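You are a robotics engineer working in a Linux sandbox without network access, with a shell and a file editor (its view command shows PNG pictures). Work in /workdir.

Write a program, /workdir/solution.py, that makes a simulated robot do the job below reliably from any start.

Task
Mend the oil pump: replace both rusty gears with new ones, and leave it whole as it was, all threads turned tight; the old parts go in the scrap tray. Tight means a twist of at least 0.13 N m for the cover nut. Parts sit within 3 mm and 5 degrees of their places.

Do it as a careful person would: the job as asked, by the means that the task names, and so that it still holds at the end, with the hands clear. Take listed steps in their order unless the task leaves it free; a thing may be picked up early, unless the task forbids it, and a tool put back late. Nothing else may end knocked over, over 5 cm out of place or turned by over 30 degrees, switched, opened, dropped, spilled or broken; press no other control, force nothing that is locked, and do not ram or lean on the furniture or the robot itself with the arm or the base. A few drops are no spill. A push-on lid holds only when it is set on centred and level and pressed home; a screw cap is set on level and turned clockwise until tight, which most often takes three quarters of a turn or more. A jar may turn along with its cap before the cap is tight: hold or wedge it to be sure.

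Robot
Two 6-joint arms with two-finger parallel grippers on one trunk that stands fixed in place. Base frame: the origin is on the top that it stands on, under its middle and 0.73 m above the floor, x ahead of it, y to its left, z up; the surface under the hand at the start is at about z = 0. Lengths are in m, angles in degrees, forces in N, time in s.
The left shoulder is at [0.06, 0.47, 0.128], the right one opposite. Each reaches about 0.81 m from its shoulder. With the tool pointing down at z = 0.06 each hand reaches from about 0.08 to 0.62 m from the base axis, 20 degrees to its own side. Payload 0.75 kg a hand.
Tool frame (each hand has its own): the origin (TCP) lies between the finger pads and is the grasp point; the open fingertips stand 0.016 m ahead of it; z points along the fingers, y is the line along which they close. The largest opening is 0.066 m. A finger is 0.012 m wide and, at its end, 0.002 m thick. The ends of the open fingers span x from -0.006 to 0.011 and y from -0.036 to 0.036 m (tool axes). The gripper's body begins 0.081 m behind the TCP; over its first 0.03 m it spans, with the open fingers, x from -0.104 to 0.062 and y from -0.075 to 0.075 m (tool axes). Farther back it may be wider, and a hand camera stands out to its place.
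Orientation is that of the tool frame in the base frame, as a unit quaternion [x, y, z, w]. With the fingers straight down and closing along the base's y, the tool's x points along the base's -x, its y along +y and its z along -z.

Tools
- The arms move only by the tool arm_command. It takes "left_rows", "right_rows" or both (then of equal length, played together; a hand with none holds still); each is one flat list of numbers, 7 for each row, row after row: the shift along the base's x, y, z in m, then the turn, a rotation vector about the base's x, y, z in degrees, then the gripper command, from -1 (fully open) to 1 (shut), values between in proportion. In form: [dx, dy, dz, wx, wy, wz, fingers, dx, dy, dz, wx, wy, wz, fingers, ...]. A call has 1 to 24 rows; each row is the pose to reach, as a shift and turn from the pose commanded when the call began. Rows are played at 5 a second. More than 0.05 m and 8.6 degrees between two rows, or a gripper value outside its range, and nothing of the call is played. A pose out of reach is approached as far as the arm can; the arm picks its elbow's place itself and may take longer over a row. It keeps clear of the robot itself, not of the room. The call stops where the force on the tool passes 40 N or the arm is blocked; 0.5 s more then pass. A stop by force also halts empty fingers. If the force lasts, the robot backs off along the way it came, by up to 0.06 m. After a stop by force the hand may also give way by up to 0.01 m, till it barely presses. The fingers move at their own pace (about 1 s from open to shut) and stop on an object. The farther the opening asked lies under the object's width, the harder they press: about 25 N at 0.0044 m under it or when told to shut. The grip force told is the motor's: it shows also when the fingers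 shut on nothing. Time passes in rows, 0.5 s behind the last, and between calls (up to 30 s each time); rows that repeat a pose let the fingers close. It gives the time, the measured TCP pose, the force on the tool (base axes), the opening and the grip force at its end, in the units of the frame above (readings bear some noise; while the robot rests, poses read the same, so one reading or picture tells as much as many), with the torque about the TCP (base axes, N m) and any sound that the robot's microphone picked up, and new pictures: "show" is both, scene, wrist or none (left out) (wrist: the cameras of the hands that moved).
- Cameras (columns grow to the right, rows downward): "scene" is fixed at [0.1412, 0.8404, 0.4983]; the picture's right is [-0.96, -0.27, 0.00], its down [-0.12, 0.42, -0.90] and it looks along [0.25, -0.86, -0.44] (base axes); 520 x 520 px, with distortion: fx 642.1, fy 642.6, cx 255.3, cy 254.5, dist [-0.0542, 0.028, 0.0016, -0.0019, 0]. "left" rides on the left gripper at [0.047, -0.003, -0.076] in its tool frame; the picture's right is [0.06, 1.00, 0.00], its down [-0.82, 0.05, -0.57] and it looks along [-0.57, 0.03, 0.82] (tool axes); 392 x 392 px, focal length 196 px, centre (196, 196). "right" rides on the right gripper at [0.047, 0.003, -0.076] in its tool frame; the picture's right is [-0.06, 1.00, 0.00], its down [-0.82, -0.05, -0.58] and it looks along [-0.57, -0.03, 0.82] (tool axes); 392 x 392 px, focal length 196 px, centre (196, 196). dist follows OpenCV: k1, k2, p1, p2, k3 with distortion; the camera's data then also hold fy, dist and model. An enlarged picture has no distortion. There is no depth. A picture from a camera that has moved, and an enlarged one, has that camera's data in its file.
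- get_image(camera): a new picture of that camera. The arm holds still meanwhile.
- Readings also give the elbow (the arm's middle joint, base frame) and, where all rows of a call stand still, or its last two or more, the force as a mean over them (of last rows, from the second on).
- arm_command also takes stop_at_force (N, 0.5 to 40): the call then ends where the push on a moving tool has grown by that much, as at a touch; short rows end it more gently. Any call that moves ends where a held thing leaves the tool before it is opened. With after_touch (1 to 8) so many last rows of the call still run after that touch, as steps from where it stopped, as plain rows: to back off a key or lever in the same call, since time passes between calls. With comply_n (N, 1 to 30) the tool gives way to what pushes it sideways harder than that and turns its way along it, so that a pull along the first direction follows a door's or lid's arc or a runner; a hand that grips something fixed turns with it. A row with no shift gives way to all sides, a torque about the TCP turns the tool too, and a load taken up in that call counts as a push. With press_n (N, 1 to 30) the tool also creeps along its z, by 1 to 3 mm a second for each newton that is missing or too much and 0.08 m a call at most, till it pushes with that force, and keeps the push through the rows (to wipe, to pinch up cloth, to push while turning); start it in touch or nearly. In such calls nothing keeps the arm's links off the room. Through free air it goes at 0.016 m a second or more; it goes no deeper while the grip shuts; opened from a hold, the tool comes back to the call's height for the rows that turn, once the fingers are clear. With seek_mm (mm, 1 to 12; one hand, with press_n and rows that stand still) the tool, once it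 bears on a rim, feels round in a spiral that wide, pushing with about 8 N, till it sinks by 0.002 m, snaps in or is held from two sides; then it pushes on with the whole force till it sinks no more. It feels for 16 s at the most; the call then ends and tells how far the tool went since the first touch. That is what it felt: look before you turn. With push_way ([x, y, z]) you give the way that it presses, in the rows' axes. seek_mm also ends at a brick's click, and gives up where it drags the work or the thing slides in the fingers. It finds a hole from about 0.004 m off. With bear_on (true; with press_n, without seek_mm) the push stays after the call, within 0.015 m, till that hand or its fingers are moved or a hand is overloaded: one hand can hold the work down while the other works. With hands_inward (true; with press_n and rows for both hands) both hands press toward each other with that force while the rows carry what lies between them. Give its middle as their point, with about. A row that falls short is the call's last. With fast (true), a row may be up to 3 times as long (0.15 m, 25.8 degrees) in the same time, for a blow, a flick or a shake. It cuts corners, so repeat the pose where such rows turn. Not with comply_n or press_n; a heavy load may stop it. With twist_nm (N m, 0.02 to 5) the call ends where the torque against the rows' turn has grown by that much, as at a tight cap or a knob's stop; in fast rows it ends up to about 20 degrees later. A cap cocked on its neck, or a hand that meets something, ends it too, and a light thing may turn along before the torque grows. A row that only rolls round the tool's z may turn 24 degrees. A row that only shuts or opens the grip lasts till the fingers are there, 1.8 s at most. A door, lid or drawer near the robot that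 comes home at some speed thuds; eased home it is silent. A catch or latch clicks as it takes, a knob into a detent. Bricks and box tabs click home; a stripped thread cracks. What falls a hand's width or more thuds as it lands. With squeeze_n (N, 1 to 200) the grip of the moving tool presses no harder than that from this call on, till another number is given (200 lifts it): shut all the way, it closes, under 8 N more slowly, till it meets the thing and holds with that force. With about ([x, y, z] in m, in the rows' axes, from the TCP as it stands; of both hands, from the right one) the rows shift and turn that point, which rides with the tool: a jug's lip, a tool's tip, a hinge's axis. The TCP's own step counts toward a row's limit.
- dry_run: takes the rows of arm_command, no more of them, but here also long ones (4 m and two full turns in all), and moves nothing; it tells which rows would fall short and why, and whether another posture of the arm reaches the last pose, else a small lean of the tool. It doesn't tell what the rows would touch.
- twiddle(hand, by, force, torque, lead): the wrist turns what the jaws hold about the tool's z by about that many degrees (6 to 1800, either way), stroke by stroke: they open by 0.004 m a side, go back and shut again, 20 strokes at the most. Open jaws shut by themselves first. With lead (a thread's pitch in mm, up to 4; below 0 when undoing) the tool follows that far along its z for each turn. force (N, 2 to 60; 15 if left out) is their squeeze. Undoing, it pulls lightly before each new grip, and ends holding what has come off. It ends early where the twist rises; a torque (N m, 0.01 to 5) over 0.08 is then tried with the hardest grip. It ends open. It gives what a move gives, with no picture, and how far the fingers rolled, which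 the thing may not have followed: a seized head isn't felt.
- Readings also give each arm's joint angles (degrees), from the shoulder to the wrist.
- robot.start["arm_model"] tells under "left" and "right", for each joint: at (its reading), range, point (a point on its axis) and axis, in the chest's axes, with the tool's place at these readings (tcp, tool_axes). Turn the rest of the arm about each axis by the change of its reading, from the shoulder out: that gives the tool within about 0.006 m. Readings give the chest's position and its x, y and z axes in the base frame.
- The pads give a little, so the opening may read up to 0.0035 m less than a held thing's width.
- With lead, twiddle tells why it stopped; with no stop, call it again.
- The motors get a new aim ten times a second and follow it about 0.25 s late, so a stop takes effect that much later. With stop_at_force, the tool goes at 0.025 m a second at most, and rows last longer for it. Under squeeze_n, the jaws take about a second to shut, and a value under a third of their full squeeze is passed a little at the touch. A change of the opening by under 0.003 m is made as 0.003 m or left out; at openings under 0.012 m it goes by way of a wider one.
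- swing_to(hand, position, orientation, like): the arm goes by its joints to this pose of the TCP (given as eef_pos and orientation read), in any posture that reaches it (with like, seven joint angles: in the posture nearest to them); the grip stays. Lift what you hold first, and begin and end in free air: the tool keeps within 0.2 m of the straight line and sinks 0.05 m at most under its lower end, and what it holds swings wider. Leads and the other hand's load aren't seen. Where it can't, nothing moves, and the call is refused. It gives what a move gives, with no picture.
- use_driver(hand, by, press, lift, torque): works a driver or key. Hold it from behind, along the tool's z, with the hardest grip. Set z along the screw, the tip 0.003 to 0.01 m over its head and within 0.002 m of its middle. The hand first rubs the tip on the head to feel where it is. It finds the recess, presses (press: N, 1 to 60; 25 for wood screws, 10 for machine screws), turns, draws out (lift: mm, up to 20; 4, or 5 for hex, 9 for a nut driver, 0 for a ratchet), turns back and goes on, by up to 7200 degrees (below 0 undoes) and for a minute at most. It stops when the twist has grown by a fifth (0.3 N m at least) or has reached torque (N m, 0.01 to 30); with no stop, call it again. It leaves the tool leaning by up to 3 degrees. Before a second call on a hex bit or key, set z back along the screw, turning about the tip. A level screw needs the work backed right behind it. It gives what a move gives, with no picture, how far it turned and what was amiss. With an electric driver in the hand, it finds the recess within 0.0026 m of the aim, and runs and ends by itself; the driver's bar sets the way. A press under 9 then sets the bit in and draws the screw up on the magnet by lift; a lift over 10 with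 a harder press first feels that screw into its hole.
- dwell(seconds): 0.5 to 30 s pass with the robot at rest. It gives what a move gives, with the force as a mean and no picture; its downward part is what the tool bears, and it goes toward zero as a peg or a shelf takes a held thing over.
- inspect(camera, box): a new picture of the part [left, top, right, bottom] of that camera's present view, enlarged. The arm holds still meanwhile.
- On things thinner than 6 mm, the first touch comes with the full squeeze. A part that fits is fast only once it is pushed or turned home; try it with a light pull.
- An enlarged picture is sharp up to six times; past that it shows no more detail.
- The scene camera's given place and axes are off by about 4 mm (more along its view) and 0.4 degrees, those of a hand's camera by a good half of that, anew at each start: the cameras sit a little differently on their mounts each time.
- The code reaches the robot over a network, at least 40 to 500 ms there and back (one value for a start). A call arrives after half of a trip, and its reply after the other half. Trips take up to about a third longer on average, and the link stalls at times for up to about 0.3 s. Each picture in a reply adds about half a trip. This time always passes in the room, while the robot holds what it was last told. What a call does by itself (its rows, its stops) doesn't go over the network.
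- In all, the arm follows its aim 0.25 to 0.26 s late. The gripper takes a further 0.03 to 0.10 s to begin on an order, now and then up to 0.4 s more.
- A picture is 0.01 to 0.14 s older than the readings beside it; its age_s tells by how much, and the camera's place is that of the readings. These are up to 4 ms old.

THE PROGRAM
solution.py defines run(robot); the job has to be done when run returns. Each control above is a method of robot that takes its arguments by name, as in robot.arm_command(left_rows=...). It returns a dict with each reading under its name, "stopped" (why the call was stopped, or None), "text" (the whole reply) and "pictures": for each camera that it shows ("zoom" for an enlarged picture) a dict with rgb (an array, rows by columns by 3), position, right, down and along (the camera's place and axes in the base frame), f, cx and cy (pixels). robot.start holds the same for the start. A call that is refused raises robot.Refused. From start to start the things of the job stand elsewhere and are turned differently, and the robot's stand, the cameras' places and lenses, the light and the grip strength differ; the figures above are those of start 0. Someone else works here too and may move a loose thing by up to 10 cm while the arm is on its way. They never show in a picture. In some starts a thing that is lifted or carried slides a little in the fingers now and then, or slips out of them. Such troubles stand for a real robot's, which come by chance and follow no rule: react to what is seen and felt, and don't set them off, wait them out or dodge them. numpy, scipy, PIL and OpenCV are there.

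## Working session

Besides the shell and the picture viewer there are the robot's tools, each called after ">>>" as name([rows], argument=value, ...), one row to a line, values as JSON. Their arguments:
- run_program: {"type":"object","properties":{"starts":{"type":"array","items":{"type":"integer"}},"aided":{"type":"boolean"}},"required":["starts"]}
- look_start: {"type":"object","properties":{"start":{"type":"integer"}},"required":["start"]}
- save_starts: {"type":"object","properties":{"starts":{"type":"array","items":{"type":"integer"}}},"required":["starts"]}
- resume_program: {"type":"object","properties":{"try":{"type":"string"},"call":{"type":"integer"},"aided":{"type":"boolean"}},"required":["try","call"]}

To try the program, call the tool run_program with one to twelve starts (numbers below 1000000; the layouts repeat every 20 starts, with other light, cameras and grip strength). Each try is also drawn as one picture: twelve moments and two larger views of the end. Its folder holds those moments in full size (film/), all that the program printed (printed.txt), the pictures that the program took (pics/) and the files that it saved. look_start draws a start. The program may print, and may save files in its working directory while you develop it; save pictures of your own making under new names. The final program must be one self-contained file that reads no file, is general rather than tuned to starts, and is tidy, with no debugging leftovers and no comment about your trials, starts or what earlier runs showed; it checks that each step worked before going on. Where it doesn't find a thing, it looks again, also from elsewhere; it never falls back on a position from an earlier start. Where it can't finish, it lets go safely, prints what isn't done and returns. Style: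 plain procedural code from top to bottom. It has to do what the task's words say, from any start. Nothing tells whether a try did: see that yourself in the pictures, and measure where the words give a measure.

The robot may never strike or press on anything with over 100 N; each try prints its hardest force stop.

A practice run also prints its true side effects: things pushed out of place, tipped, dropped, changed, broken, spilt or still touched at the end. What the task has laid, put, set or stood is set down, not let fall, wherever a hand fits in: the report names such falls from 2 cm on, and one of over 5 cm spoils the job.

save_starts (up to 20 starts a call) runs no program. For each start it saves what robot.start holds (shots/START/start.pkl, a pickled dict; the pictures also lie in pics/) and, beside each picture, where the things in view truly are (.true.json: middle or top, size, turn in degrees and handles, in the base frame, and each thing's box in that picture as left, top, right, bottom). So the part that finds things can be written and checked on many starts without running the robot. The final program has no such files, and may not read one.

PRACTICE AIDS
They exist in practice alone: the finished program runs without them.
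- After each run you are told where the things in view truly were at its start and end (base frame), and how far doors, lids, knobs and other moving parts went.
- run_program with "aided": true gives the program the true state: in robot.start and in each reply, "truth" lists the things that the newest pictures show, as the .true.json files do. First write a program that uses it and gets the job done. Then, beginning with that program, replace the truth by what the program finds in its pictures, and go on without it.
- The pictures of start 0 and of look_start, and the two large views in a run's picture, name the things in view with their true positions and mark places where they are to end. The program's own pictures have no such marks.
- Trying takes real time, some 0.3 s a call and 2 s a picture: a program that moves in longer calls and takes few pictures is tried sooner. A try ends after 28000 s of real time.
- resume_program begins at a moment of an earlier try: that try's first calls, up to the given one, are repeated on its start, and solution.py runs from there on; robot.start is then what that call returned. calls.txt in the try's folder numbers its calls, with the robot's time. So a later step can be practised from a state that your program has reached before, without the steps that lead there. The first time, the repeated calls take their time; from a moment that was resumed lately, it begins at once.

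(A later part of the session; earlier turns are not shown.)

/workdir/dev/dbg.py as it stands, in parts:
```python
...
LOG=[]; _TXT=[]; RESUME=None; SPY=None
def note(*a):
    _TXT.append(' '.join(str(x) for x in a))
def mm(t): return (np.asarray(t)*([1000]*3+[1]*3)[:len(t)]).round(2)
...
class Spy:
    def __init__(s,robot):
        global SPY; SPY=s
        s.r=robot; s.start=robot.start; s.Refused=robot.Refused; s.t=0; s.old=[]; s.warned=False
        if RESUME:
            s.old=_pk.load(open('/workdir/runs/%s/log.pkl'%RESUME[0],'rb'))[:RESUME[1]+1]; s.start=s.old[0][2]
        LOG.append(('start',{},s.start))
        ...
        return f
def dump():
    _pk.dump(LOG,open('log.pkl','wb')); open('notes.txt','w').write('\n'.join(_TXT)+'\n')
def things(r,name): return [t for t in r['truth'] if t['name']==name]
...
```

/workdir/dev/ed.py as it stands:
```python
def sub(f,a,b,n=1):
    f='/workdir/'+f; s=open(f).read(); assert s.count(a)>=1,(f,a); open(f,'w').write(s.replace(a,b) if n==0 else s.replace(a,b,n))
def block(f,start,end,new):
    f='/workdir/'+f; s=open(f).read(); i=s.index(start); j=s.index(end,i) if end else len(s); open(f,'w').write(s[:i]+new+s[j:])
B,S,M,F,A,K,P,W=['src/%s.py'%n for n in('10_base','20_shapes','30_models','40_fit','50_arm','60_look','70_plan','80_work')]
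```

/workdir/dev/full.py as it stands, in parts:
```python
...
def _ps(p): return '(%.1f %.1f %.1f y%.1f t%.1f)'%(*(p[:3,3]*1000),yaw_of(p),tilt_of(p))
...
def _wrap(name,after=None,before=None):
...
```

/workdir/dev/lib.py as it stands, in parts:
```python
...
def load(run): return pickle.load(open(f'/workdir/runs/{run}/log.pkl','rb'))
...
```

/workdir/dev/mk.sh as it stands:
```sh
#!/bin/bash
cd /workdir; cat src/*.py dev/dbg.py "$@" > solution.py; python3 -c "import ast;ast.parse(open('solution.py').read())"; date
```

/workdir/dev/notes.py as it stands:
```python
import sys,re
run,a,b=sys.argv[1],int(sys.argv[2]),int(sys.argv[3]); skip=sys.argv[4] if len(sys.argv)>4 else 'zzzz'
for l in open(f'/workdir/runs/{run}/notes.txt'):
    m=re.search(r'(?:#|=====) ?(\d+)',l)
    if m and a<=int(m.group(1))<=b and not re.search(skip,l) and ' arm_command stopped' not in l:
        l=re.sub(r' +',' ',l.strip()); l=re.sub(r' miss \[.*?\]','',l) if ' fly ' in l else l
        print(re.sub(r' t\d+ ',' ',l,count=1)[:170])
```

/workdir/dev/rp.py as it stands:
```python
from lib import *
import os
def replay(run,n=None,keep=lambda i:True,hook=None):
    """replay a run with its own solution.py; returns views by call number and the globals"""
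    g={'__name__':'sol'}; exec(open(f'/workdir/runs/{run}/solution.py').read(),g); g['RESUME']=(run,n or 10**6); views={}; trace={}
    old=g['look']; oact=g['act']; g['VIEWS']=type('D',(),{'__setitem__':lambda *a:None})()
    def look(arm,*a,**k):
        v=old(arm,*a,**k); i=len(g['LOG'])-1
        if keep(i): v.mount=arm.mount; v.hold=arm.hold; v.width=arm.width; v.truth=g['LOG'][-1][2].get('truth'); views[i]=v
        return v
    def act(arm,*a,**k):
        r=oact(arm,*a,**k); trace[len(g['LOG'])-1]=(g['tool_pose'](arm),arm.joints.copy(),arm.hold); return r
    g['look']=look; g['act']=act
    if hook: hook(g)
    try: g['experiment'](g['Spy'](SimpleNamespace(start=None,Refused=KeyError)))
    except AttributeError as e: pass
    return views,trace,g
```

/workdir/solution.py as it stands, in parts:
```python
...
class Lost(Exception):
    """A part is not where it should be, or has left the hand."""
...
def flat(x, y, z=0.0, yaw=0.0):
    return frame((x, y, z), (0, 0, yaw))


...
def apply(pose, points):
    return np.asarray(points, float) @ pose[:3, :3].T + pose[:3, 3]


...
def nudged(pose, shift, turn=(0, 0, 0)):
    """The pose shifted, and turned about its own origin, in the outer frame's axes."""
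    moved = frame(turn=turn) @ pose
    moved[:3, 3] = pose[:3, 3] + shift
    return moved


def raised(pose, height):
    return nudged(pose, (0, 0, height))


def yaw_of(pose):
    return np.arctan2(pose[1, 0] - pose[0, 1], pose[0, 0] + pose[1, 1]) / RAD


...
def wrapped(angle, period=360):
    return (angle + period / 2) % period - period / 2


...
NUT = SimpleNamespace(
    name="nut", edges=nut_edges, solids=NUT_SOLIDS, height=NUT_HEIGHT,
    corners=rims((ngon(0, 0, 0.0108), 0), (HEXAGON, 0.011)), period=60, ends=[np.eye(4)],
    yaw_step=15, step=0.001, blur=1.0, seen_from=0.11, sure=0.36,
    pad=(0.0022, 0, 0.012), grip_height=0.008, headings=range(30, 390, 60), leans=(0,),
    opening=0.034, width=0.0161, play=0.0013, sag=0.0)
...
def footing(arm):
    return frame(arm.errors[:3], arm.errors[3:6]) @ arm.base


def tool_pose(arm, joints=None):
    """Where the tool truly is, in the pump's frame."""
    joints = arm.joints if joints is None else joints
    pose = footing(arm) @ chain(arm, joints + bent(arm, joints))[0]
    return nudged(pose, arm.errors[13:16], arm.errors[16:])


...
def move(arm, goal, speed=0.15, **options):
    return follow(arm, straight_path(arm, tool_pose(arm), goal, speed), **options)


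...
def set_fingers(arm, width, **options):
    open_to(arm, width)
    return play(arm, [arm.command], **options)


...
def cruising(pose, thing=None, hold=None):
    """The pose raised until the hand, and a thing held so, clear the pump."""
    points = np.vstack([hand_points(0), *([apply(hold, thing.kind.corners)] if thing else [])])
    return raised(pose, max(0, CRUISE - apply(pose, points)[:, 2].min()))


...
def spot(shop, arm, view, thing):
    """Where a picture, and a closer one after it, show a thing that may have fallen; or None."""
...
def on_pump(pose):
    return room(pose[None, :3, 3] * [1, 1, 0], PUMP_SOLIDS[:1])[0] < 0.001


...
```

```bash
cd /workdir && cat src/80_work.py
```

```text
# ---------------------------------------------------------------- finding things

NOWHERE = flat(0, 0, -1)


def add_thing(shop, kind, pose, rusty=False):
    thing = SimpleNamespace(kind=kind, pose=pose, doubt=STANDING, rusty=rusty)
    shop.things.append(thing)
    return thing


def places_taken(shop, thing):
    return [other.pose for other in shop.things if other.kind is thing.kind and other is not thing]


def confirm(shop, arm, thing, pose):
    """Whether a closer picture shows the thing near a pose, and not its twin or a drawing of it."""
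    before, thing.pose = thing.pose, pose
    if recognise(shop, arm, thing, 0.008, LOOSE):
        corners = apply(thing.pose, thing.kind.corners)
        if (corners[:, 2].min() > -0.009 and on_map(shop.tall, corners).min() < 0.02
                and all(apart(thing.pose, other) > 0.015 for other in places_taken(shop, thing))
                and (thing.kind is not GEAR or looks_rusty(arm, thing) == thing.rusty)):
            return True
    thing.pose = before
    return False


def spot(shop, arm, view, thing, last):
    """Find a thing in a picture: anywhere on the table, or on top of others near its last place."""
    kind, taken = thing.kind, places_taken(shop, thing)
    sightings = detect(view, kind, lying(kind), taken)
    if kind is not TRAY and apart(view.pose, last) < 0.14:
        poses = tumbled(kind, 0.085 if norm(last[:2, 3]) < 0.12 else 0.03)
        sightings += detect(view, kind, poses, taken, last[:2, 3], 0.04, PUMP_SOLIDS + solids_of(shop, [thing]), 4)
    return any(confirm(shop, arm, thing, pose) for _, pose in sorted(sightings, key=lambda sighting: -sighting[0]))


def hunt(shop, thing):
    """Look for a thing from place after place, beginning where it was last known to be."""
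    kind, last = thing.kind, thing.pose
    arms = [shop.busy] if shop.busy.load else shop.arms
    thing.pose = last if kind is TRAY else NOWHERE
    points = apply(footing(shop.busy), lattice([0.24, 0.44, 0], 0.04) + (0.25, 0, 0))
    points = points[np.argsort(norm(points[:, :2] - last[:2, 3], axis=1) + 0.15 * (points[:, 0] * last[0, 3] < 0))]
    points = np.vstack([last[:3, 3] * [1, 1, 0], points[on_map(shop.tall, points) < 0]])
    for distance in (kind.seen_from, 0.8 * kind.seen_from):
        unseen = np.ones(len(points), bool)
        for index, point in enumerate(points):
            height = kind.height + 0.04 * (norm(point) < 0.08)
            arm = unseen[index] and go_and_see(shop, point + (0, 0, height), distance, arms)
            if not arm:
                continue
            view = look(arm, WHOLE if kind is TRAY else AHEAD)
            if spot(shop, arm, view, thing, last):
                return
            rims = apply(inv(view.pose), points[:, None] + kind.corners[::3])
            shown = (sample(view.clear, project(view, rims)) > 0).all(1) & (rims[..., 2].max(1) < 0.15 + 1.3 * distance)
            unseen &= ~shown | hidden(points + (0, 0, 0.01), view.pose[:3, 3], PUMP_SOLIDS)
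    raise Stuck(f"the {kind.name} is nowhere to be seen")


def find_pump(shop, arm):
    """Make the pump's frame the one that everything is reckoned in."""
    for x, y in ((0.24, -0.12), (0.24, -0.24), (0.24, 0.0), (0.16, -0.12), (0.32, -0.12)):
        move(arm, hand_down((x, y, 0.28), 90))
        view = look(arm, WHOLE)
        poses = [flat(0, 0, 0, yaw) for yaw in range(-135, -44, 6)]
        score, pose = search(view, closed_pump_edges, poses, (0.24, 0), 0.16, 0.004, 1.5)[0]
        arm.base = inv(pose)
        view.pose = tool_pose(arm) @ arm.mount
        if score > 0.44 and sight_pump(shop, arm, view):
            return
        arm.base = np.eye(4)
    raise Stuck("the pump is nowhere to be seen")


def survey(shop):
    """Get to know both arms on the pump, map the table and find the tray and the new gears."""
    left, right = shop.arms
    stand_by(shop, left)
    find_pump(shop, right)
    left.base = footing(right)
    bare, gears, trays = np.zeros(CELLS.shape[:2], bool), [], []
    for arm, side in ((right, -1), (left, 1)):
        if not any(go_and_see(shop, (0, 0, BODY_TOP), distance, [arm]) and sight_pump(shop, arm, look(arm))
                   for distance in (0.13, 0.17, 0.1)):
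            raise Stuck(f"the {arm.name} hand does not see the pump")
        for y, z in ((0.03, 0.22), (0.13, 0.28), (0.25, 0.28), (0.38, 0.28)):
            travel(shop, arm, footing(arm) @ hand_down((0.24, side * y, z), -90 * side))
            view = look(arm, WHOLE)
            sight_pump(shop, arm, view)
            trays += detect(view, TRAY, upright(TRAY), []) if arm is left else []
            for box in (UPPER_LEFT, UPPER_RIGHT):
                view = look(arm, box)
                bare |= bare_table(view)
                gears += detect(view, GEAR, upright(GEAR), [gear.pose for gear in shop.old_gears])
    bare = cv2.morphologyEx(bare.astype(np.uint8), cv2.MORPH_CLOSE, np.ones((3, 3), np.uint8)) > 0
    shop.clutter = depth_into(~bare)
    shop.tall = depth_into(~bare & (depth_into(shop.clutter > 0.085) > -0.12))
    first_of(shop, shop.tray, trays)
    for gear in shop.new_gears:
        first_of(shop, gear, gears)


def first_of(shop, thing, sightings):
    """Take a thing to be at the best sighting that is not yet taken, or else hunt for it."""
    fresh = [(quality, pose) for quality, pose in sightings
             if all(apart(pose, other) > 0.03 for other in places_taken(shop, thing))]
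    if fresh:
        thing.pose = levelled(max(fresh, key=lambda sighting: sighting[0])[1])
    else:
        thing.doubt = LOOSE
        hunt(shop, thing)


# ---------------------------------------------------------------- handling parts

def on_pump(pose):
    return room(pose[None, :3, 3] * [1, 1, 0], PUMP_SOLIDS[:1])[0] < 0.001


def on_stud(nut):
    x, y, z = nut.pose[:3, 3]
    return np.hypot(abs(x) - STUD_X, y) < 0.003 and z < NUT_FREE + 0.0025 and tilt_of(nut.pose) < 6


def close_on(arm, thing, hold):
    """Shut the fingers on a thing that stands between them."""
    kind = thing.kind
    if not any(settle(arm, thing.pose @ inv(hold), kind.pad, within, within) for within in (0.0012, 0.002, 0.003)):
        raise Lost(f"the fingers do not get to the {kind.name}")
    set_fingers(arm, 0)
    if abs(arm.width - kind.width) > 0.002:
        raise Lost(f"the fingers missed the {kind.name}")


def take_hold(shop, thing, places):
    """Look at a thing from above and from close by, and grip it so that it can go to one of places(arm)."""
    arm, hold = choose_grip(shop, thing, places)
    open_to(arm, thing.kind.opening)
    travel(shop, arm, cruising(raised(thing.pose @ inv(hold), 0.02)))
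    if on_pump(thing.pose):
        sight_pump(shop, arm, look(arm))
    if not recognise(shop, arm, thing, 0.016):
        raise Lost(f"the {thing.kind.name} is not in its place")
    short = 0.003 + 0.007 * np.sin(tilt_of(thing.pose) * RAD)
    move(arm, thing.pose @ flat(0, 0, short) @ inv(hold), speed=0.08)
    if not recognise(shop, arm, thing, 0.005):
        raise Lost(f"the {thing.kind.name} is not between the fingers")
    close_on(arm, thing, hold)
    return arm


def lift(arm, thing):
    """Draw a gripped thing straight up, clear of the pump, and see how it sits in the hand."""
    here = tool_pose(arm)
    arm.load, arm.hold = thing, inv(here) @ thing.pose
    arm.hold[1, 3] -= apply(arm.hold, (0, 0, thing.kind.grip_height))[1]
    goal = cruising(here, thing, arm.hold)
    move(arm, goal, speed=0.05 if on_pump(thing.pose) else 0.1)
    if goal[2, 3] - tool_pose(arm)[2, 3] > 0.012 or not measure_hold(arm):
        lower(arm, here)
        raise Lost(f"the {thing.kind.name} does not come up as it should")


def let_go(arm, kind):
    """Open the fingers on a thing that rests on something, and draw them away."""
    arm.load = None
    rest(arm)
    set_fingers(arm, max(arm.width, kind.opening))
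    move(arm, cruising(raised(tool_pose(arm), 0.02)), speed=0.1)


def set_down(shop, arm, places):
    """Stand the load on the table or in the tray, at the easiest of some places."""
    thing = arm.load
    cost, place = choose_place(shop, arm, thing, arm.hold, places)
    if cost == np.inf:
        raise Stuck(f"the {thing.kind.name} cannot be set down")
    travel(shop, arm, raised(place @ inv(arm.hold), 0.02))
    measure_hold(arm)
    move(arm, raised(place @ inv(arm.hold), 0.006), speed=0.06)
    lower(arm, place @ inv(arm.hold))
    let_go(arm, thing.kind)
    thing.pose, thing.doubt = flat(*thing.pose[:2, 3], place[2, 3], yaw_of(thing.pose)), STANDING
    if not recognise(shop, arm, thing, 0.01):
        raise Lost(f"the {thing.kind.name} did not stay where it was set down")


def fit_in(shop, arm, places, entry, push):
    """Bring the load home on the pump and let it go; it meets its guides at entry above its place."""
    thing, kind = arm.load, arm.load.kind
    cost, place = choose_place(shop, arm, thing, arm.hold, places)
    shifts = np.vstack([np.zeros((3, 2)), ngon(0, 0, kind.play, 4), ngon(0, 0, 2 * kind.play, 5)])
    if cost < np.inf:
        asides = [(-0.02, 0.05, 0), (-0.02, -0.05, 0)] if kind is COVER else []
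        peeks = [cruising(place @ inv(arm.hold) @ frame(aside), thing, arm.hold) for aside in [*asides, (0, 0, 0)]]
        travel(shop, arm, min(peeks, key=lambda pose: strain(arm, pose) + cramp(shop, arm, pose, arm.width, thing) > 6))
        measure_hold(arm)
        sight_pump(shop, arm, look(arm))
        fly(shop, arm, cruising(place @ inv(arm.hold), thing, arm.hold))
    for shift in shifts if cost < np.inf else ():
        move(arm, raised(place @ inv(arm.hold), entry + 0.004), speed=0.06)
        measure_hold(arm)
        sight_pump(shop, arm, look(arm))
        goal = nudged(place, (*shift, 0)) @ inv(arm.hold)
        if slant_of(goal) > 35:
            break
        poised = tool_pose(arm, reach(arm, raised(goal, entry), arm.joints) - 0.4 * SHOULDER)
        settle(arm, poised, arm.hold[:3, 3], 0.6 * kind.play, 0.0017)
        height = lower(arm, goal, push)
        if 0.002 < height < entry - 0.0015:
            wiggle(arm)
            height = lower(arm, goal, push)
        if height < 0.0025:
            let_go(arm, kind)
            thing.pose, thing.doubt = place, STANDING
            return place
        move(arm, raised(tool_pose(arm), entry + 0.003 - height), speed=0.05)
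    set_down(shop, arm, free_places(shop, arm, thing))
    raise Lost(f"the {kind.name} does not go into its place as it is held")


def is_home(shop, arm, thing, place, within):
    """Whether a picture shows a thing sitting level in its place."""
    sight_pump(shop, arm, look(arm))
    thing.pose = place
    if not recognise(shop, arm, thing, 0.008, LOOSE):
        return False
    if norm(thing.pose[:3, 3] - place[:3, 3]) > within or tilt_of(thing.pose) > 4:
        return False
    thing.pose = flat(*place[:3, 3], yaw_of(thing.pose))
    return True


# ---------------------------------------------------------------- screwing

def stroke(arm, nut, angle, **options):
    """Turn a gripped nut, anticlockwise for angles above zero, and keep track of it."""
    before = wrist(arm)
    reply = roll(arm, arm.command, angle, **options)
    turned = before - wrist(arm)
    nut.pose = nut.pose @ flat(0, 0, turned / 360 * PITCH, turned)
    nut.pose[2, 3] = np.clip(nut.pose[2, 3], COVER_TOP, NUT_FREE)
    if abs(arm.width - NUT.width) > 0.002:
        raise Lost("the fingers slipped off the nut")
    return reply


def regrip(shop, arm, nut, way):
    """Open, wind the wrist back for a long stroke that way, and take the nut by its flats again."""
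    open_to(arm, NUT.opening)
    back = 60 * max(0, (WRIST_ROOM + 10 - way * wrist(arm)) // 60)
    if roll(arm, aim(arm, arm.joints), -way * back)["stopped"] or not recognise(shop, arm, nut, 0.006, ON_STUD):
        raise Lost("the nut is not between the fingers")
    nut.pose = flat(np.sign(nut.pose[0, 3]) * STUD_X, 0, nut.pose[2, 3], yaw_of(nut.pose))
    heading = heading_of(tool_pose(arm)) - yaw_of(nut.pose)
    close_on(arm, nut, hold_of(NUT, heading - wrapped(heading - 30, 60), 0))


def unscrew(shop, arm, nut):
    """Turn a gripped nut off its stud, till a light pull lifts it."""
    stroke(arm, nut, 16, step=4)
    for _ in range(16):
        angle = max(0, wrist(arm) + WRIST_ROOM)
        stroke(arm, nut, angle, rise=np.clip(NUT_FREE - nut.pose[2, 3], 0, angle / 360 * PITCH))
        if nut.pose[2, 3] > NUT_FREE - 0.0003:
            here = tool_pose(arm)
            move(arm, raised(here, 0.007), speed=0.03, least=np.inf)
            if tool_pose(arm)[2, 3] - here[2, 3] > 0.004:
                nut.pose = tool_pose(arm) @ inv(here) @ nut.pose
                return
        regrip(shop, arm, nut, 1)
    raise Stuck("a cover nut does not come off")


def twist_on(arm, reply):
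    return reply[arm.name + "_moment"][2]


def screw_down(shop, arm, nut):
    """Run a gripped nut down its stud, slowly at the end, and turn it tight."""
    to_go, drags = (nut.pose[2, 3] - COVER_TOP) / PITCH * 360, [0.04]
    for _ in range(20):
        if nut.pose[2, 3] > NUT_FREE - 0.0008:
            lower(arm, tool_pose(arm))
        angle = max(0, WRIST_ROOM - wrist(arm))
        if to_go > 340:
            angle = min(angle, to_go - 240)
            reply = stroke(arm, nut, -angle, twist_nm=0.2, rise=-angle / 360 * PITCH)
        else:
            reply = stroke(arm, nut, -angle, step=5, twist_nm=0.1)
        to_go -= angle
        if not reply["stopped"]:
            drags.append(abs(twist_on(arm, reply)))
        elif tighten(arm, nut, max(0.04, np.median(drags))):
            return
        regrip(shop, arm, nut, -1)
    raise Stuck("a cover nut does not get tight")


def tighten(arm, nut, drag):
    """Turn in small steps till the twist, less the wrist's drag, is well past TIGHT or the fingers give."""
    width, twists = arm.width, [0, 0]
    while (min(twists[-2:]) < 1.3 * TIGHT and len(twists) < 16
           and arm.width < width + 0.00035 and wrist(arm) < WRIST_ROOM + 20):
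        twists.append(twist_on(arm, stroke(arm, nut, -2)) - drag)
    return sorted(twists)[-2] > 1.15 * TIGHT


# ---------------------------------------------------------------- the steps of the job

def put_aside(shop, thing):
    arm = take_hold(shop, thing, lambda arm: free_places(shop, arm, thing))
    if thing.kind is NUT and on_stud(thing):
        unscrew(shop, arm, thing)
    lift(arm, thing)
    set_down(shop, arm, free_places(shop, arm, thing))


def pick_up(shop, thing, places):
    """Lift a thing that is to go to one of the places; one that has fallen over is stood up first."""
    if 25 < tilt_of(thing.pose) < 155:
        put_aside(shop, thing)
    arm = take_hold(shop, thing, lambda arm: places)
    lift(arm, thing)
    return arm


def in_tray(shop, gear):
    middle = apply(inv(shop.tray.pose) @ gear.pose, (0, 0, GEAR_HEIGHT / 2))
    return (np.abs(middle) < (0.078, 0.053, TRAY_HEIGHT)).all()


def tray_places(shop, gear):
    others = solids_of(shop, [gear, shop.tray])
    spots = [shop.tray.pose @ flat(side * x, y, TRAY_FLOOR)
             for x in (0.03, 0.05) for side in (1, -1) for y in (0.012, -0.012)]
    roomy = [spot for spot in spots if room(raised(spot, 0.02)[None, :3, 3], others)[0] > 0.028]
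    return [spot @ flat(0, 0, 0, yaw) for spot in roomy[:4] for yaw in range(0, 360, 45)]


def find_tray(shop, arm):
    """Measure the tray anew; if it has been moved, what is in it has gone along."""
    before = shop.tray.pose
    if not recognise(shop, arm, shop.tray, 0.02):
        hunt(shop, shop.tray)
    turn = wrapped(yaw_of(shop.tray.pose) - yaw_of(before), TRAY.period)
    shop.tray.pose = flat(*shop.tray.pose[:2, 3], 0, yaw_of(before) + turn)
    for gear in shop.scrapped:
        gear.pose = shop.tray.pose @ inv(before) @ gear.pose


def scrap(shop, gear):
    if not in_tray(shop, gear):
        arm = pick_up(shop, gear, tray_places(shop, gear))
        cost, place = choose_place(shop, arm, gear, arm.hold, tray_places(shop, gear))
        if cost < np.inf:
            travel(shop, arm, raised(place @ inv(arm.hold), CRUISE + 0.02))
        find_tray(shop, arm)
        set_down(shop, arm, tray_places(shop, gear))
    find_tray(shop, shop.busy)
    if not in_tray(shop, gear):
        raise Lost("the rusty gear is not in the tray")
    shop.scrapped.append(gear)


def fit_gear(shop, gear, seat):
    places = [seat @ flat(0, 0, 0, yaw) for yaw in range(0, 360, GEAR.period)]
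    arm = pick_up(shop, gear, places)
    place = fit_in(shop, arm, places, BODY_TOP - GEAR_SEAT - 0.014, 0.011)
    if not is_home(shop, arm, gear, place, 0.0025):
        raise Lost("the new gear is not seated")


def fit_cover(shop, cover):
    place = flat(0, 0, BODY_TOP)
    arm = pick_up(shop, cover, [place])
    fit_in(shop, arm, [place], STUD_TOP - BODY_TOP, 0.011)
    if not is_home(shop, arm, cover, place, 0.002):
        raise Lost("the cover is not seated")


def fit_nut(shop, nut, x):
    places = [flat(x, 0, NUT_FREE, yaw) for yaw in range(0, 360, 30)]
    if not on_stud(nut):
        fit_in(shop, pick_up(shop, nut, places), places, STUD_TOP - NUT_FREE, 0.006)
    arm = take_hold(shop, nut, lambda arm: places)
    screw_down(shop, arm, nut)
    let_go(arm, NUT)
    if not is_home(shop, arm, nut, flat(x, 0, COVER_TOP, yaw_of(nut.pose)), 0.002):
        put_aside(shop, nut)
        raise Lost("the nut did not go down to the cover")


def attempt(shop, step, thing, *arguments):
    """Do a step with a part; when the part gets lost, find it and begin the step again."""
    for _ in range(8):
        first = thing.pose
        try:
            return step(shop, thing, *arguments)
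        except Lost as trouble:
            print(f"Trying again: {trouble}.")
            let_go(shop.busy, thing.kind)
            thing.doubt = LOOSE
            near = [pose for pose in (thing.pose, first) if apart(pose, tool_pose(shop.busy)) < 0.06]
            if not any(confirm(shop, shop.busy, thing, pose) for pose in near):
                hunt(shop, thing)
    raise Stuck(f"the {thing.kind.name} keeps getting lost")


def open_shop(robot):
    arms = [make_arm(robot, name) for name in ("left", "right")]
    nowhere = np.full(CELLS.shape[:2], -1, np.float32)
    shop = SimpleNamespace(arms=arms, busy=arms[1], things=[], scrapped=[], clutter=nowhere, tall=nowhere)
    for arm in arms:
        arm.lens = view_of(robot.start["pictures"][arm.name])
        calibrate_mount(arm, arm.lens) or calibrate_mount(arm, look(arm, WHOLE))
    shop.seats = [flat(-BORE_X, 0, GEAR_SEAT), flat(BORE_X, 0, GEAR_SEAT, 18)]
    shop.cover = add_thing(shop, COVER, flat(0, 0, BODY_TOP))
    shop.nuts = [add_thing(shop, NUT, flat(x, 0, COVER_TOP)) for x in (-STUD_X, STUD_X)]
    shop.old_gears = [add_thing(shop, GEAR, seat, rusty=True) for seat in shop.seats]
    shop.new_gears = [add_thing(shop, GEAR, NOWHERE) for _ in shop.seats]
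    shop.tray = add_thing(shop, TRAY, NOWHERE)
    return shop


def give_up(shop):
    """Set down what is held, open the hand and take it away."""
    arm = shop.busy
    try:
        if arm.load:
            move(arm, cruising(tool_pose(arm), arm.load, arm.hold), speed=0.05)
            set_down(shop, arm, free_places(shop, arm, arm.load))
    except (Stuck, Lost, arm.robot.Refused):
        pass
    let_go(arm, arm.load.kind if arm.load else NUT)


def run(robot):
    shop = open_shop(robot)
    steps = [*[("take off a cover nut", put_aside, nut) for nut in shop.nuts],
             ("take off the cover", put_aside, shop.cover),
             *[("scrap a rusty gear", scrap, gear) for gear in shop.old_gears],
             *[("fit a new gear", fit_gear, gear, seat) for gear, seat in zip(shop.new_gears, shop.seats)],
             ("put the cover back", fit_cover, shop.cover),
             *[("tighten a cover nut", fit_nut, nut, x) for nut, x in zip(shop.nuts[::-1], (STUD_X, -STUD_X))]]
    try:
        survey(shop)
        while steps:
            attempt(shop, *steps[0][1:])
            steps.pop(0)
        stand_by(shop, shop.busy)
        print("The pump is mended.")
    except (Stuck, robot.Refused) as trouble:
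        print(f"Stopped: {trouble}. Not done: {'; '.join(step[0] for step in steps) or 'nothing'}.")
        give_up(shop)
```

```bash
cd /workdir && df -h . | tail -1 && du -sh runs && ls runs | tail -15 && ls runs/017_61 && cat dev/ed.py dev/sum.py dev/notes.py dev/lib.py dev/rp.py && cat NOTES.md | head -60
```

```text
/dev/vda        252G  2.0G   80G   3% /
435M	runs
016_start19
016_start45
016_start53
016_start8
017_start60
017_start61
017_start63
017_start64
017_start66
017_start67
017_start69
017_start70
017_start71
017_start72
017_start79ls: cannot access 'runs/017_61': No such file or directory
```

```bash
cd /workdir && ls runs/017_start61 && cat dev/ed.py dev/sum.py dev/notes.py dev/lib.py dev/rp.py
```

```text
calls.txt
film.png
notes.txt
printed.txt
solution.py
def sub(f,a,b,n=1):
    f='/workdir/'+f; s=open(f).read(); assert s.count(a)>=1,(f,a); open(f,'w').write(s.replace(a,b) if n==0 else s.replace(a,b,n))
def block(f,start,end,new):
    f='/workdir/'+f; s=open(f).read(); i=s.index(start); j=s.index(end,i) if end else len(s); open(f,'w').write(s[:i]+new+s[j:])
B,S,M,F,A,K,P,W=['src/%s.py'%n for n in('10_base','20_shapes','30_models','40_fit','50_arm','60_look','70_plan','80_work')]
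import sys,re,glob,numpy as np
for d in sorted(glob.glob('/workdir/runs/%s_*/notes.txt'%sys.argv[1])):
    L=open(d).read().split('\n'); print('---',d.split('/')[-2])
    def col(p,k): return [float(l.split(p)[1].split()[k]) for l in L if p in l]
    st=[int(re.search(r' t(\d+)',l).group(1)) for l in L if 'attempt DONE' in l]; print(' steps',np.diff([0]+st).tolist())
    se=col(' settle ',2); print(' settle n',len(se),'mean %.1f'%np.mean(se or [0]),'fail',sum(' settle False' in l for l in L),'| min found',{k:min(col('recognise %s '%k,1) or [9]) for k in('nut','gear','cover')},'hold',min(col('measure_hold ',1) or [9]),'pump',sorted(col('sight_pump ',1))[:5])
    step=''
    for l in L:
        if l.startswith('====='): step=l.split()[2]
        if ' measure_hold ' in l:
            c=np.array(re.search(r'change \[(.*?)\]',l).group(1).split(),float)
            if np.linalg.norm(c[:3])>2.3 or np.linalg.norm(c[3:])>3 or 'False' in l: print(' ',step,l[:150])
        if ' lower ' in l and abs(float(l.split('above')[1].split()[0]))>3: print(' ',step,l[:120])
        if 'STOPPED' in l and 'torque grew' not in l or 'PRINT' in l and 'mended' not in l or 'out of reach' in l or 'Error' in l or ' hunt ' in l:
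            if len(sys.argv)>2 or ' hunt ' not in l: print(' ',step,l[:130])
import sys,re
run,a,b=sys.argv[1],int(sys.argv[2]),int(sys.argv[3]); skip=sys.argv[4] if len(sys.argv)>4 else 'zzzz'
for l in open(f'/workdir/runs/{run}/notes.txt'):
    m=re.search(r'(?:#|=====) ?(\d+)',l)
    if m and a<=int(m.group(1))<=b and not re.search(skip,l) and ' arm_command stopped' not in l:
        l=re.sub(r' +',' ',l.strip()); l=re.sub(r' miss \[.*?\]','',l) if ' fly ' in l else l
        print(re.sub(r' t\d+ ',' ',l,count=1)[:170])
import glob,pickle,sys
exec(''.join(open(f).read() for f in sorted(glob.glob('/workdir/src/*.py'))))
sys.path.insert(0,'/workdir/dev')
from mont import mont,plot
np.set_printoptions(precision=2,suppress=True,linewidth=200)
def mm(t): return (np.asarray(t)*([1000]*3+[1]*3)[:len(t)]).round(2)
def load(run): return pickle.load(open(f'/workdir/runs/{run}/log.pkl','rb'))
def things(r,name): return [t for t in r['truth'] if t['name']==name]
def reading(r,h):
    p=frame(r[h+'_eef_pos']); p[:3,:3]=Rotation.from_quat(r[h+'_orientation']).as_matrix(); return p
def replay_views(run,expfile,n=None):
    """run the experiment offline on its log and collect the views"""
    g=dict(globals()); src=''.join(open(f).read() for f in sorted(glob.glob('/workdir/src/*.py')))+''.join(open('/workdir/dev/'+f).read() for f in ['dbg.py']+expfile)
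    exec(src,g); g['RESUME']=(run,n or 10**6); views={}
    old=g['look']
    def look(arm,*a,**k):
        v=old(arm,*a,**k); v.arm=arm; v.mount=arm.mount; v.truth=g['LOG'][-1][2].get('truth'); views[len(g['LOG'])-1]=v; return v
    g['look']=look
    try: g['experiment'](g['Spy'](SimpleNamespace(start=None,Refused=KeyError)))
    except AttributeError as e: print('end',e)
    return views,g
def topdown(view,pose,z,half,res,cx=0,cy=0):
    n=int(2*half/res); xs=(np.arange(n)+.5)*res-half; X,Y=np.meshgrid(xs+cx,-xs+cy)
    return sample(view.image,project(view,apply(pose,np.dstack([X,Y,np.full_like(X,z)]))))
def draw(view,edges,pose,scale=2,col=(0,255,0),im=None):
    if im is None: im=cv2.resize(np.clip(view.image[...,::-1],0,255).astype(np.uint8),None,fx=scale,fy=scale,interpolation=cv2.INTER_CUBIC)
    for p in (project(view,apply(pose,edges[:,:3]))+.5)*scale-.5: cv2.circle(im,(int(round(p[0])),int(round(p[1]))),1,col,-1)
    return im
def bundle(items,make,params,free=None,widths=(3,2,1.4,1,.7,.7),prior=1.0):
    """items: (view, expected pose in camera, doubt, solids); make(params)(eye)-> edges (unfiltered), mask"""
    params=dict(params); free=free or list(params); p0=dict(params); poses=[it[1] for it in items]; K=len(free)
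    for width in widths:
        H=np.eye(K)/prior**2; b=np.array([(p0[k]-params[k])/prior**2 for k in free]); fs=[]
        for n,(v,exp,doubt,solids) in enumerate(items):
            def model(eye): e,m=make(params)(eye); return e[m]
            poses[n],cov,f=fit_model(v,model,exp,doubt,solids,poses[n],(width,)); fs.append(round(f,2)); pose=poses[n]; eye=inv(pose)[:3,3]
            e,m=make(params)(eye); pts=apply(pose,e[:,:3]); m=m&in_picture(v,project(v,pts))&~hidden(pts,np.zeros(3),solids); e=e[m]
            nr,pl,w=edges_nearby(v,e,pose,int(3*width+1)); f=lambda e,p:(nr*project(v,apply(p,e[:,:3]))).sum(1)
            r0=f(e,pose); ms=pl-r0[:,None]; vo=w*np.exp(-.5*(ms/width)**2); t=vo.sum(1); miss=(vo*ms).sum(1)/(t+1e-12); W=t/(t+.15)
            A=np.array([(f(make({**params,k:params[k]+.01})(eye)[0][m],pose)-r0)/.01 for k in free]).T
            st=np.array([1e-5]*3+[.01]*3); B=np.array([(f(e,pose@frame(*(np.eye(6)[j]*st).reshape(2,3)))-r0)/st[j] for j in range(6)]).T
            Hb=inv(B.T*W@B+inv(doubt)); C=A.T*W@B
            H+=A.T*W@A-C@Hb@C.T; b+=A.T*W@miss-C@Hb@(B.T*W@miss-inv(doubt)@twist_of(inv(exp)@pose))
        d=np.linalg.solve(H,b)
        for k,x in zip(free,d): params[k]+=x
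    sd=np.sqrt(np.diag(inv(H)))
    print(' '.join(f'{k}={params[k]:.2f}({s:.2f})' for k,s in zip(free,sd)),fs)
    return params,poses
def true_pose(t,P,height):
    return inv(P)@flat(t['centre'][0],t['centre'][1],t['centre'][2]-height/2,t['yaw'])
def show(items,poses,make,params,cols=3,size=520,crop=True):
    ims=[]
    for (v,_,_,solids),pose in zip(items,poses):
        def model(eye): e,m=make(params)(eye); return e[m]
        e=visible(v,model,pose,solids); px=project(v,apply(pose,e[:,:3])); c=(px.min(0)+px.max(0))/2; h=(px.max(0)-px.min(0)).max()*.6; s=size/2/h
        im=cv2.warpAffine(np.clip(v.image[...,::-1]*1.3,0,255).astype(np.uint8),np.array([[s,0,size/2-s*c[0]],[0,s,size/2-s*c[1]]]),(size,size),flags=cv2.INTER_CUBIC)
        for p in (px-c)*s+size/2: cv2.circle(im,(int(round(p[0])),int(round(p[1]))),1,(0,255,0),-1)
        ims.append(im)
    cv2.imwrite('/workdir/tmp/a.png',mont(ims,cols))
from lib import *
import os
def replay(run,n=None,keep=lambda i:True,hook=None):
    """replay a run with its own solution.py; returns views by call number and the globals"""
    g={'__name__':'sol'}; exec(open(f'/workdir/runs/{run}/solution.py').read(),g); g['RESUME']=(run,n or 10**6); views={}; trace={}
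    old=g['look']; oact=g['act']; g['VIEWS']=type('D',(),{'__setitem__':lambda *a:None})()
    def look(arm,*a,**k):
        v=old(arm,*a,**k); i=len(g['LOG'])-1
        if keep(i): v.mount=arm.mount; v.hold=arm.hold; v.width=arm.width; v.truth=g['LOG'][-1][2].get('truth'); views[i]=v
        return v
    def act(arm,*a,**k):
        r=oact(arm,*a,**k); trace[len(g['LOG'])-1]=(g['tool_pose'](arm),arm.joints.copy(),arm.hold); return r
    g['look']=look; g['act']=act
    if hook: hook(g)
    try: g['experiment'](g['Spy'](SimpleNamespace(start=None,Refused=KeyError)))
    except AttributeError as e: pass
    return views,trace,g
```

```bash
cd /workdir && python3 - <<'E'
import sys; sys.path.insert(0,'dev')
from ed import *
sub(W,'''            if spot(shop, arm, view, thing, last):
                return
''','''            if spot(shop, arm, view, thing, last):
                turns = round(wrapped(yaw_of(last) - yaw_of(thing.pose)) / kind.period)
                thing.pose = thing.pose @ flat(0, 0, 0, turns * kind.period)
                return
''')
sub('dev/dbg.py','''def dump():
    _pk.dump(LOG,open('log.pkl','wb')); open''','''def _load(run):
    import glob
    return [l for f in sorted(glob.glob('/workdir/runs/%s/log*.pkl'%run)) for l in _pk.load(open(f,'rb'))]
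def dump():
    for i in range(0,len(LOG),60): _pk.dump(LOG[i:i+60],open('log%02d.pkl'%(i//60),'wb'))
    open''')
sub('dev/dbg.py',"_pk.load(open('/workdir/runs/%s/log.pkl'%RESUME[0],'rb'))","_load(RESUME[0])")
sub('dev/lib.py',"def load(run): return pickle.load(open(f'/workdir/runs/{run}/log.pkl','rb'))","def load(run): return [l for f in sorted(glob.glob(f'/workdir/runs/{run}/log*.pkl')) for l in pickle.load(open(f,'rb'))]")
E
cat > dev/inject.py <<'E'

# drop injection (development only)
_lift=lift; _RNG=None; _SEEN=set(); _STEP=[0]
PROB={'nut':0.3,'cover':0.35,'gear':0.3}
_attempt=attempt
def attempt(*a): _STEP[0]+=1; return _attempt(*a)
def lift(arm,thing):
    global _RNG
    if _RNG is None: _RNG=np.random.default_rng(int(abs(LOG[0][2]['pictures']['scene']['rgb'].astype(np.int64).sum()))%100003)
    if _STEP[0] in _SEEN: return _lift(arm,thing)
    _SEEN.add(_STEP[0])
    if _RNG.random()>PROB[thing.kind.name]: return _lift(arm,thing)
    side=_RNG.random()<(0.6 if thing.kind is NUT else 0.35); h=_RNG.uniform(.025,.07); d=_RNG.uniform(.01,.07)
    if side:
        _lift(arm,thing); here=tool_pose(arm)
        way=(apply(footing(arm),arm.pivots[0])-here[:3,3]) if on_pump(thing.pose) else -here[:3,3]; way[2]=0
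        move(arm,nudged(here,way/norm(way)*d))
    else:
        here=tool_pose(arm); arm.load,arm.hold=thing,inv(here)@thing.pose
        move(arm,raised(here,min(h,cruising(here,thing,arm.hold)[2,3]-here[2,3])),speed=.06)
    note('#%d'%(len(LOG)-1),'INJECT',thing.kind.name,_ps(thing.pose))
    arm.load=None; set_fingers(arm,arm.width+.005); arm.load=thing
    set_fingers(arm,0)
    raise Lost('injected drop did not drop')
def _cf(r,b,s,a,t,p):
    return '%s %s from %s'%(t.kind.name,r,_ps(p))
_wrap('confirm',_cf)
_hunt=hunt
def hunt(shop,thing):
    try: return _hunt(shop,thing)
    finally:
        name={'nut':'cover nut','cover':'pump cover','scrap tray':'scrap tray'}.get(thing.kind.name) or ('rusty gear' if thing.rusty else 'bright gear')
        if _P is not None:
            r=SPY.get_image(camera='scene')
            note('#%d'%(len(LOG)-1),'WHERE',name,[(mm(apply(inv(_P),t['centre'])).round().tolist(),t.get('tilt')) for t in things(r,name) if 'centre' in t])
E
dev/mk.sh dev/full.py dev/inject.py; python3 -m pyflakes solution.py 2>&1 | head; ls runs | head -30; ls -la runs/*/log*.pkl | head -30
```

```text
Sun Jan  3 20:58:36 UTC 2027
python3.13: No module named pyflakes
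002_start3
003_start3
004_start14
004_start15
005_start0
005_start15
005_start18
005_start4
006_start3
007_start3
007_start8
008_start3
009_start3
010_start3
011_start3
011_start8
012_start3
013_start20
013_start21
013_start23
013_start24
013_start25
013_start26
013_start27
013_start28
013_start29
013_start30
013_start31
014_start13
014_start16
-rw-r--r-- 1 agent agent 10424278 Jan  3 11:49 runs/003_start3/log.pkl
-rw-r--r-- 1 agent agent 12010967 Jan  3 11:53 runs/004_start14/log.pkl
-rw-r--r-- 1 agent agent 12018405 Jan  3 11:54 runs/004_start15/log.pkl
-rw-r--r-- 1 agent agent 13173367 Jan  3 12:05 runs/005_start0/log.pkl
-rw-r--r-- 1 agent agent 13173964 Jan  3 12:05 runs/005_start15/log.pkl
-rw-r--r-- 1 agent agent 13173081 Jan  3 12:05 runs/005_start18/log.pkl
-rw-r--r-- 1 agent agent 13171645 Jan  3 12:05 runs/005_start4/log.pkl
-rw-r--r-- 1 agent agent  7261427 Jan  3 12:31 runs/006_start3/log.pkl
-rw-r--r-- 1 agent agent  2254166 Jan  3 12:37 runs/007_start3/log.pkl
-rw-r--r-- 1 agent agent  2233606 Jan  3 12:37 runs/007_start8/log.pkl
-rw-r--r-- 1 agent agent  8529517 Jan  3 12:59 runs/008_start3/log.pkl
-rw-r--r-- 1 agent agent 11834772 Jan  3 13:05 runs/009_start3/log.pkl
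-rw-r--r-- 1 agent agent 20917953 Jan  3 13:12 runs/010_start3/log.pkl
-rw-r--r-- 1 agent agent  2220487 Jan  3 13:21 runs/011_start3/log.pkl
-rw-r--r-- 1 agent agent  2205741 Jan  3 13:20 runs/011_start8/log.pkl
-rw-r--r-- 1 agent agent  9530177 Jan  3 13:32 runs/012_start3/log.pkl
-rw-r--r-- 1 agent agent  7313812 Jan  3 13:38 runs/013_start20/log.pkl
-rw-r--r-- 1 agent agent  7313904 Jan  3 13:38 runs/013_start21/log.pkl
-rw-r--r-- 1 agent agent  7313763 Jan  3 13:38 runs/013_start23/log.pkl
-rw-r--r-- 1 agent agent  7313779 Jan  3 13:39 runs/013_start24/log.pkl
-rw-r--r-- 1 agent agent  7313814 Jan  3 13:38 runs/013_start25/log.pkl
-rw-r--r-- 1 agent agent  7310067 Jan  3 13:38 runs/013_start26/log.pkl
-rw-r--r-- 1 agent agent  7313804 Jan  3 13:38 runs/013_start27/log.pkl
-rw-r--r-- 1 agent agent  7313740 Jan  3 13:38 runs/013_start28/log.pkl
-rw-r--r-- 1 agent agent  7313825 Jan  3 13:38 runs/013_start29/log.pkl
-rw-r--r-- 1 agent agent  7313816 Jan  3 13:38 runs/013_start30/log.pkl
-rw-r--r-- 1 agent agent  7310281 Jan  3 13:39 runs/013_start31/log.pkl
-rw-r--r-- 1 agent agent 15736496 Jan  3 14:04 runs/014_start13/log.pkl
-rw-r--r-- 1 agent agent 15722417 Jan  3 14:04 runs/014_start16/log.pkl
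-rw-r--r-- 1 agent agent 15751736 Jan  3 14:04 runs/014_start3/log.pkl
```

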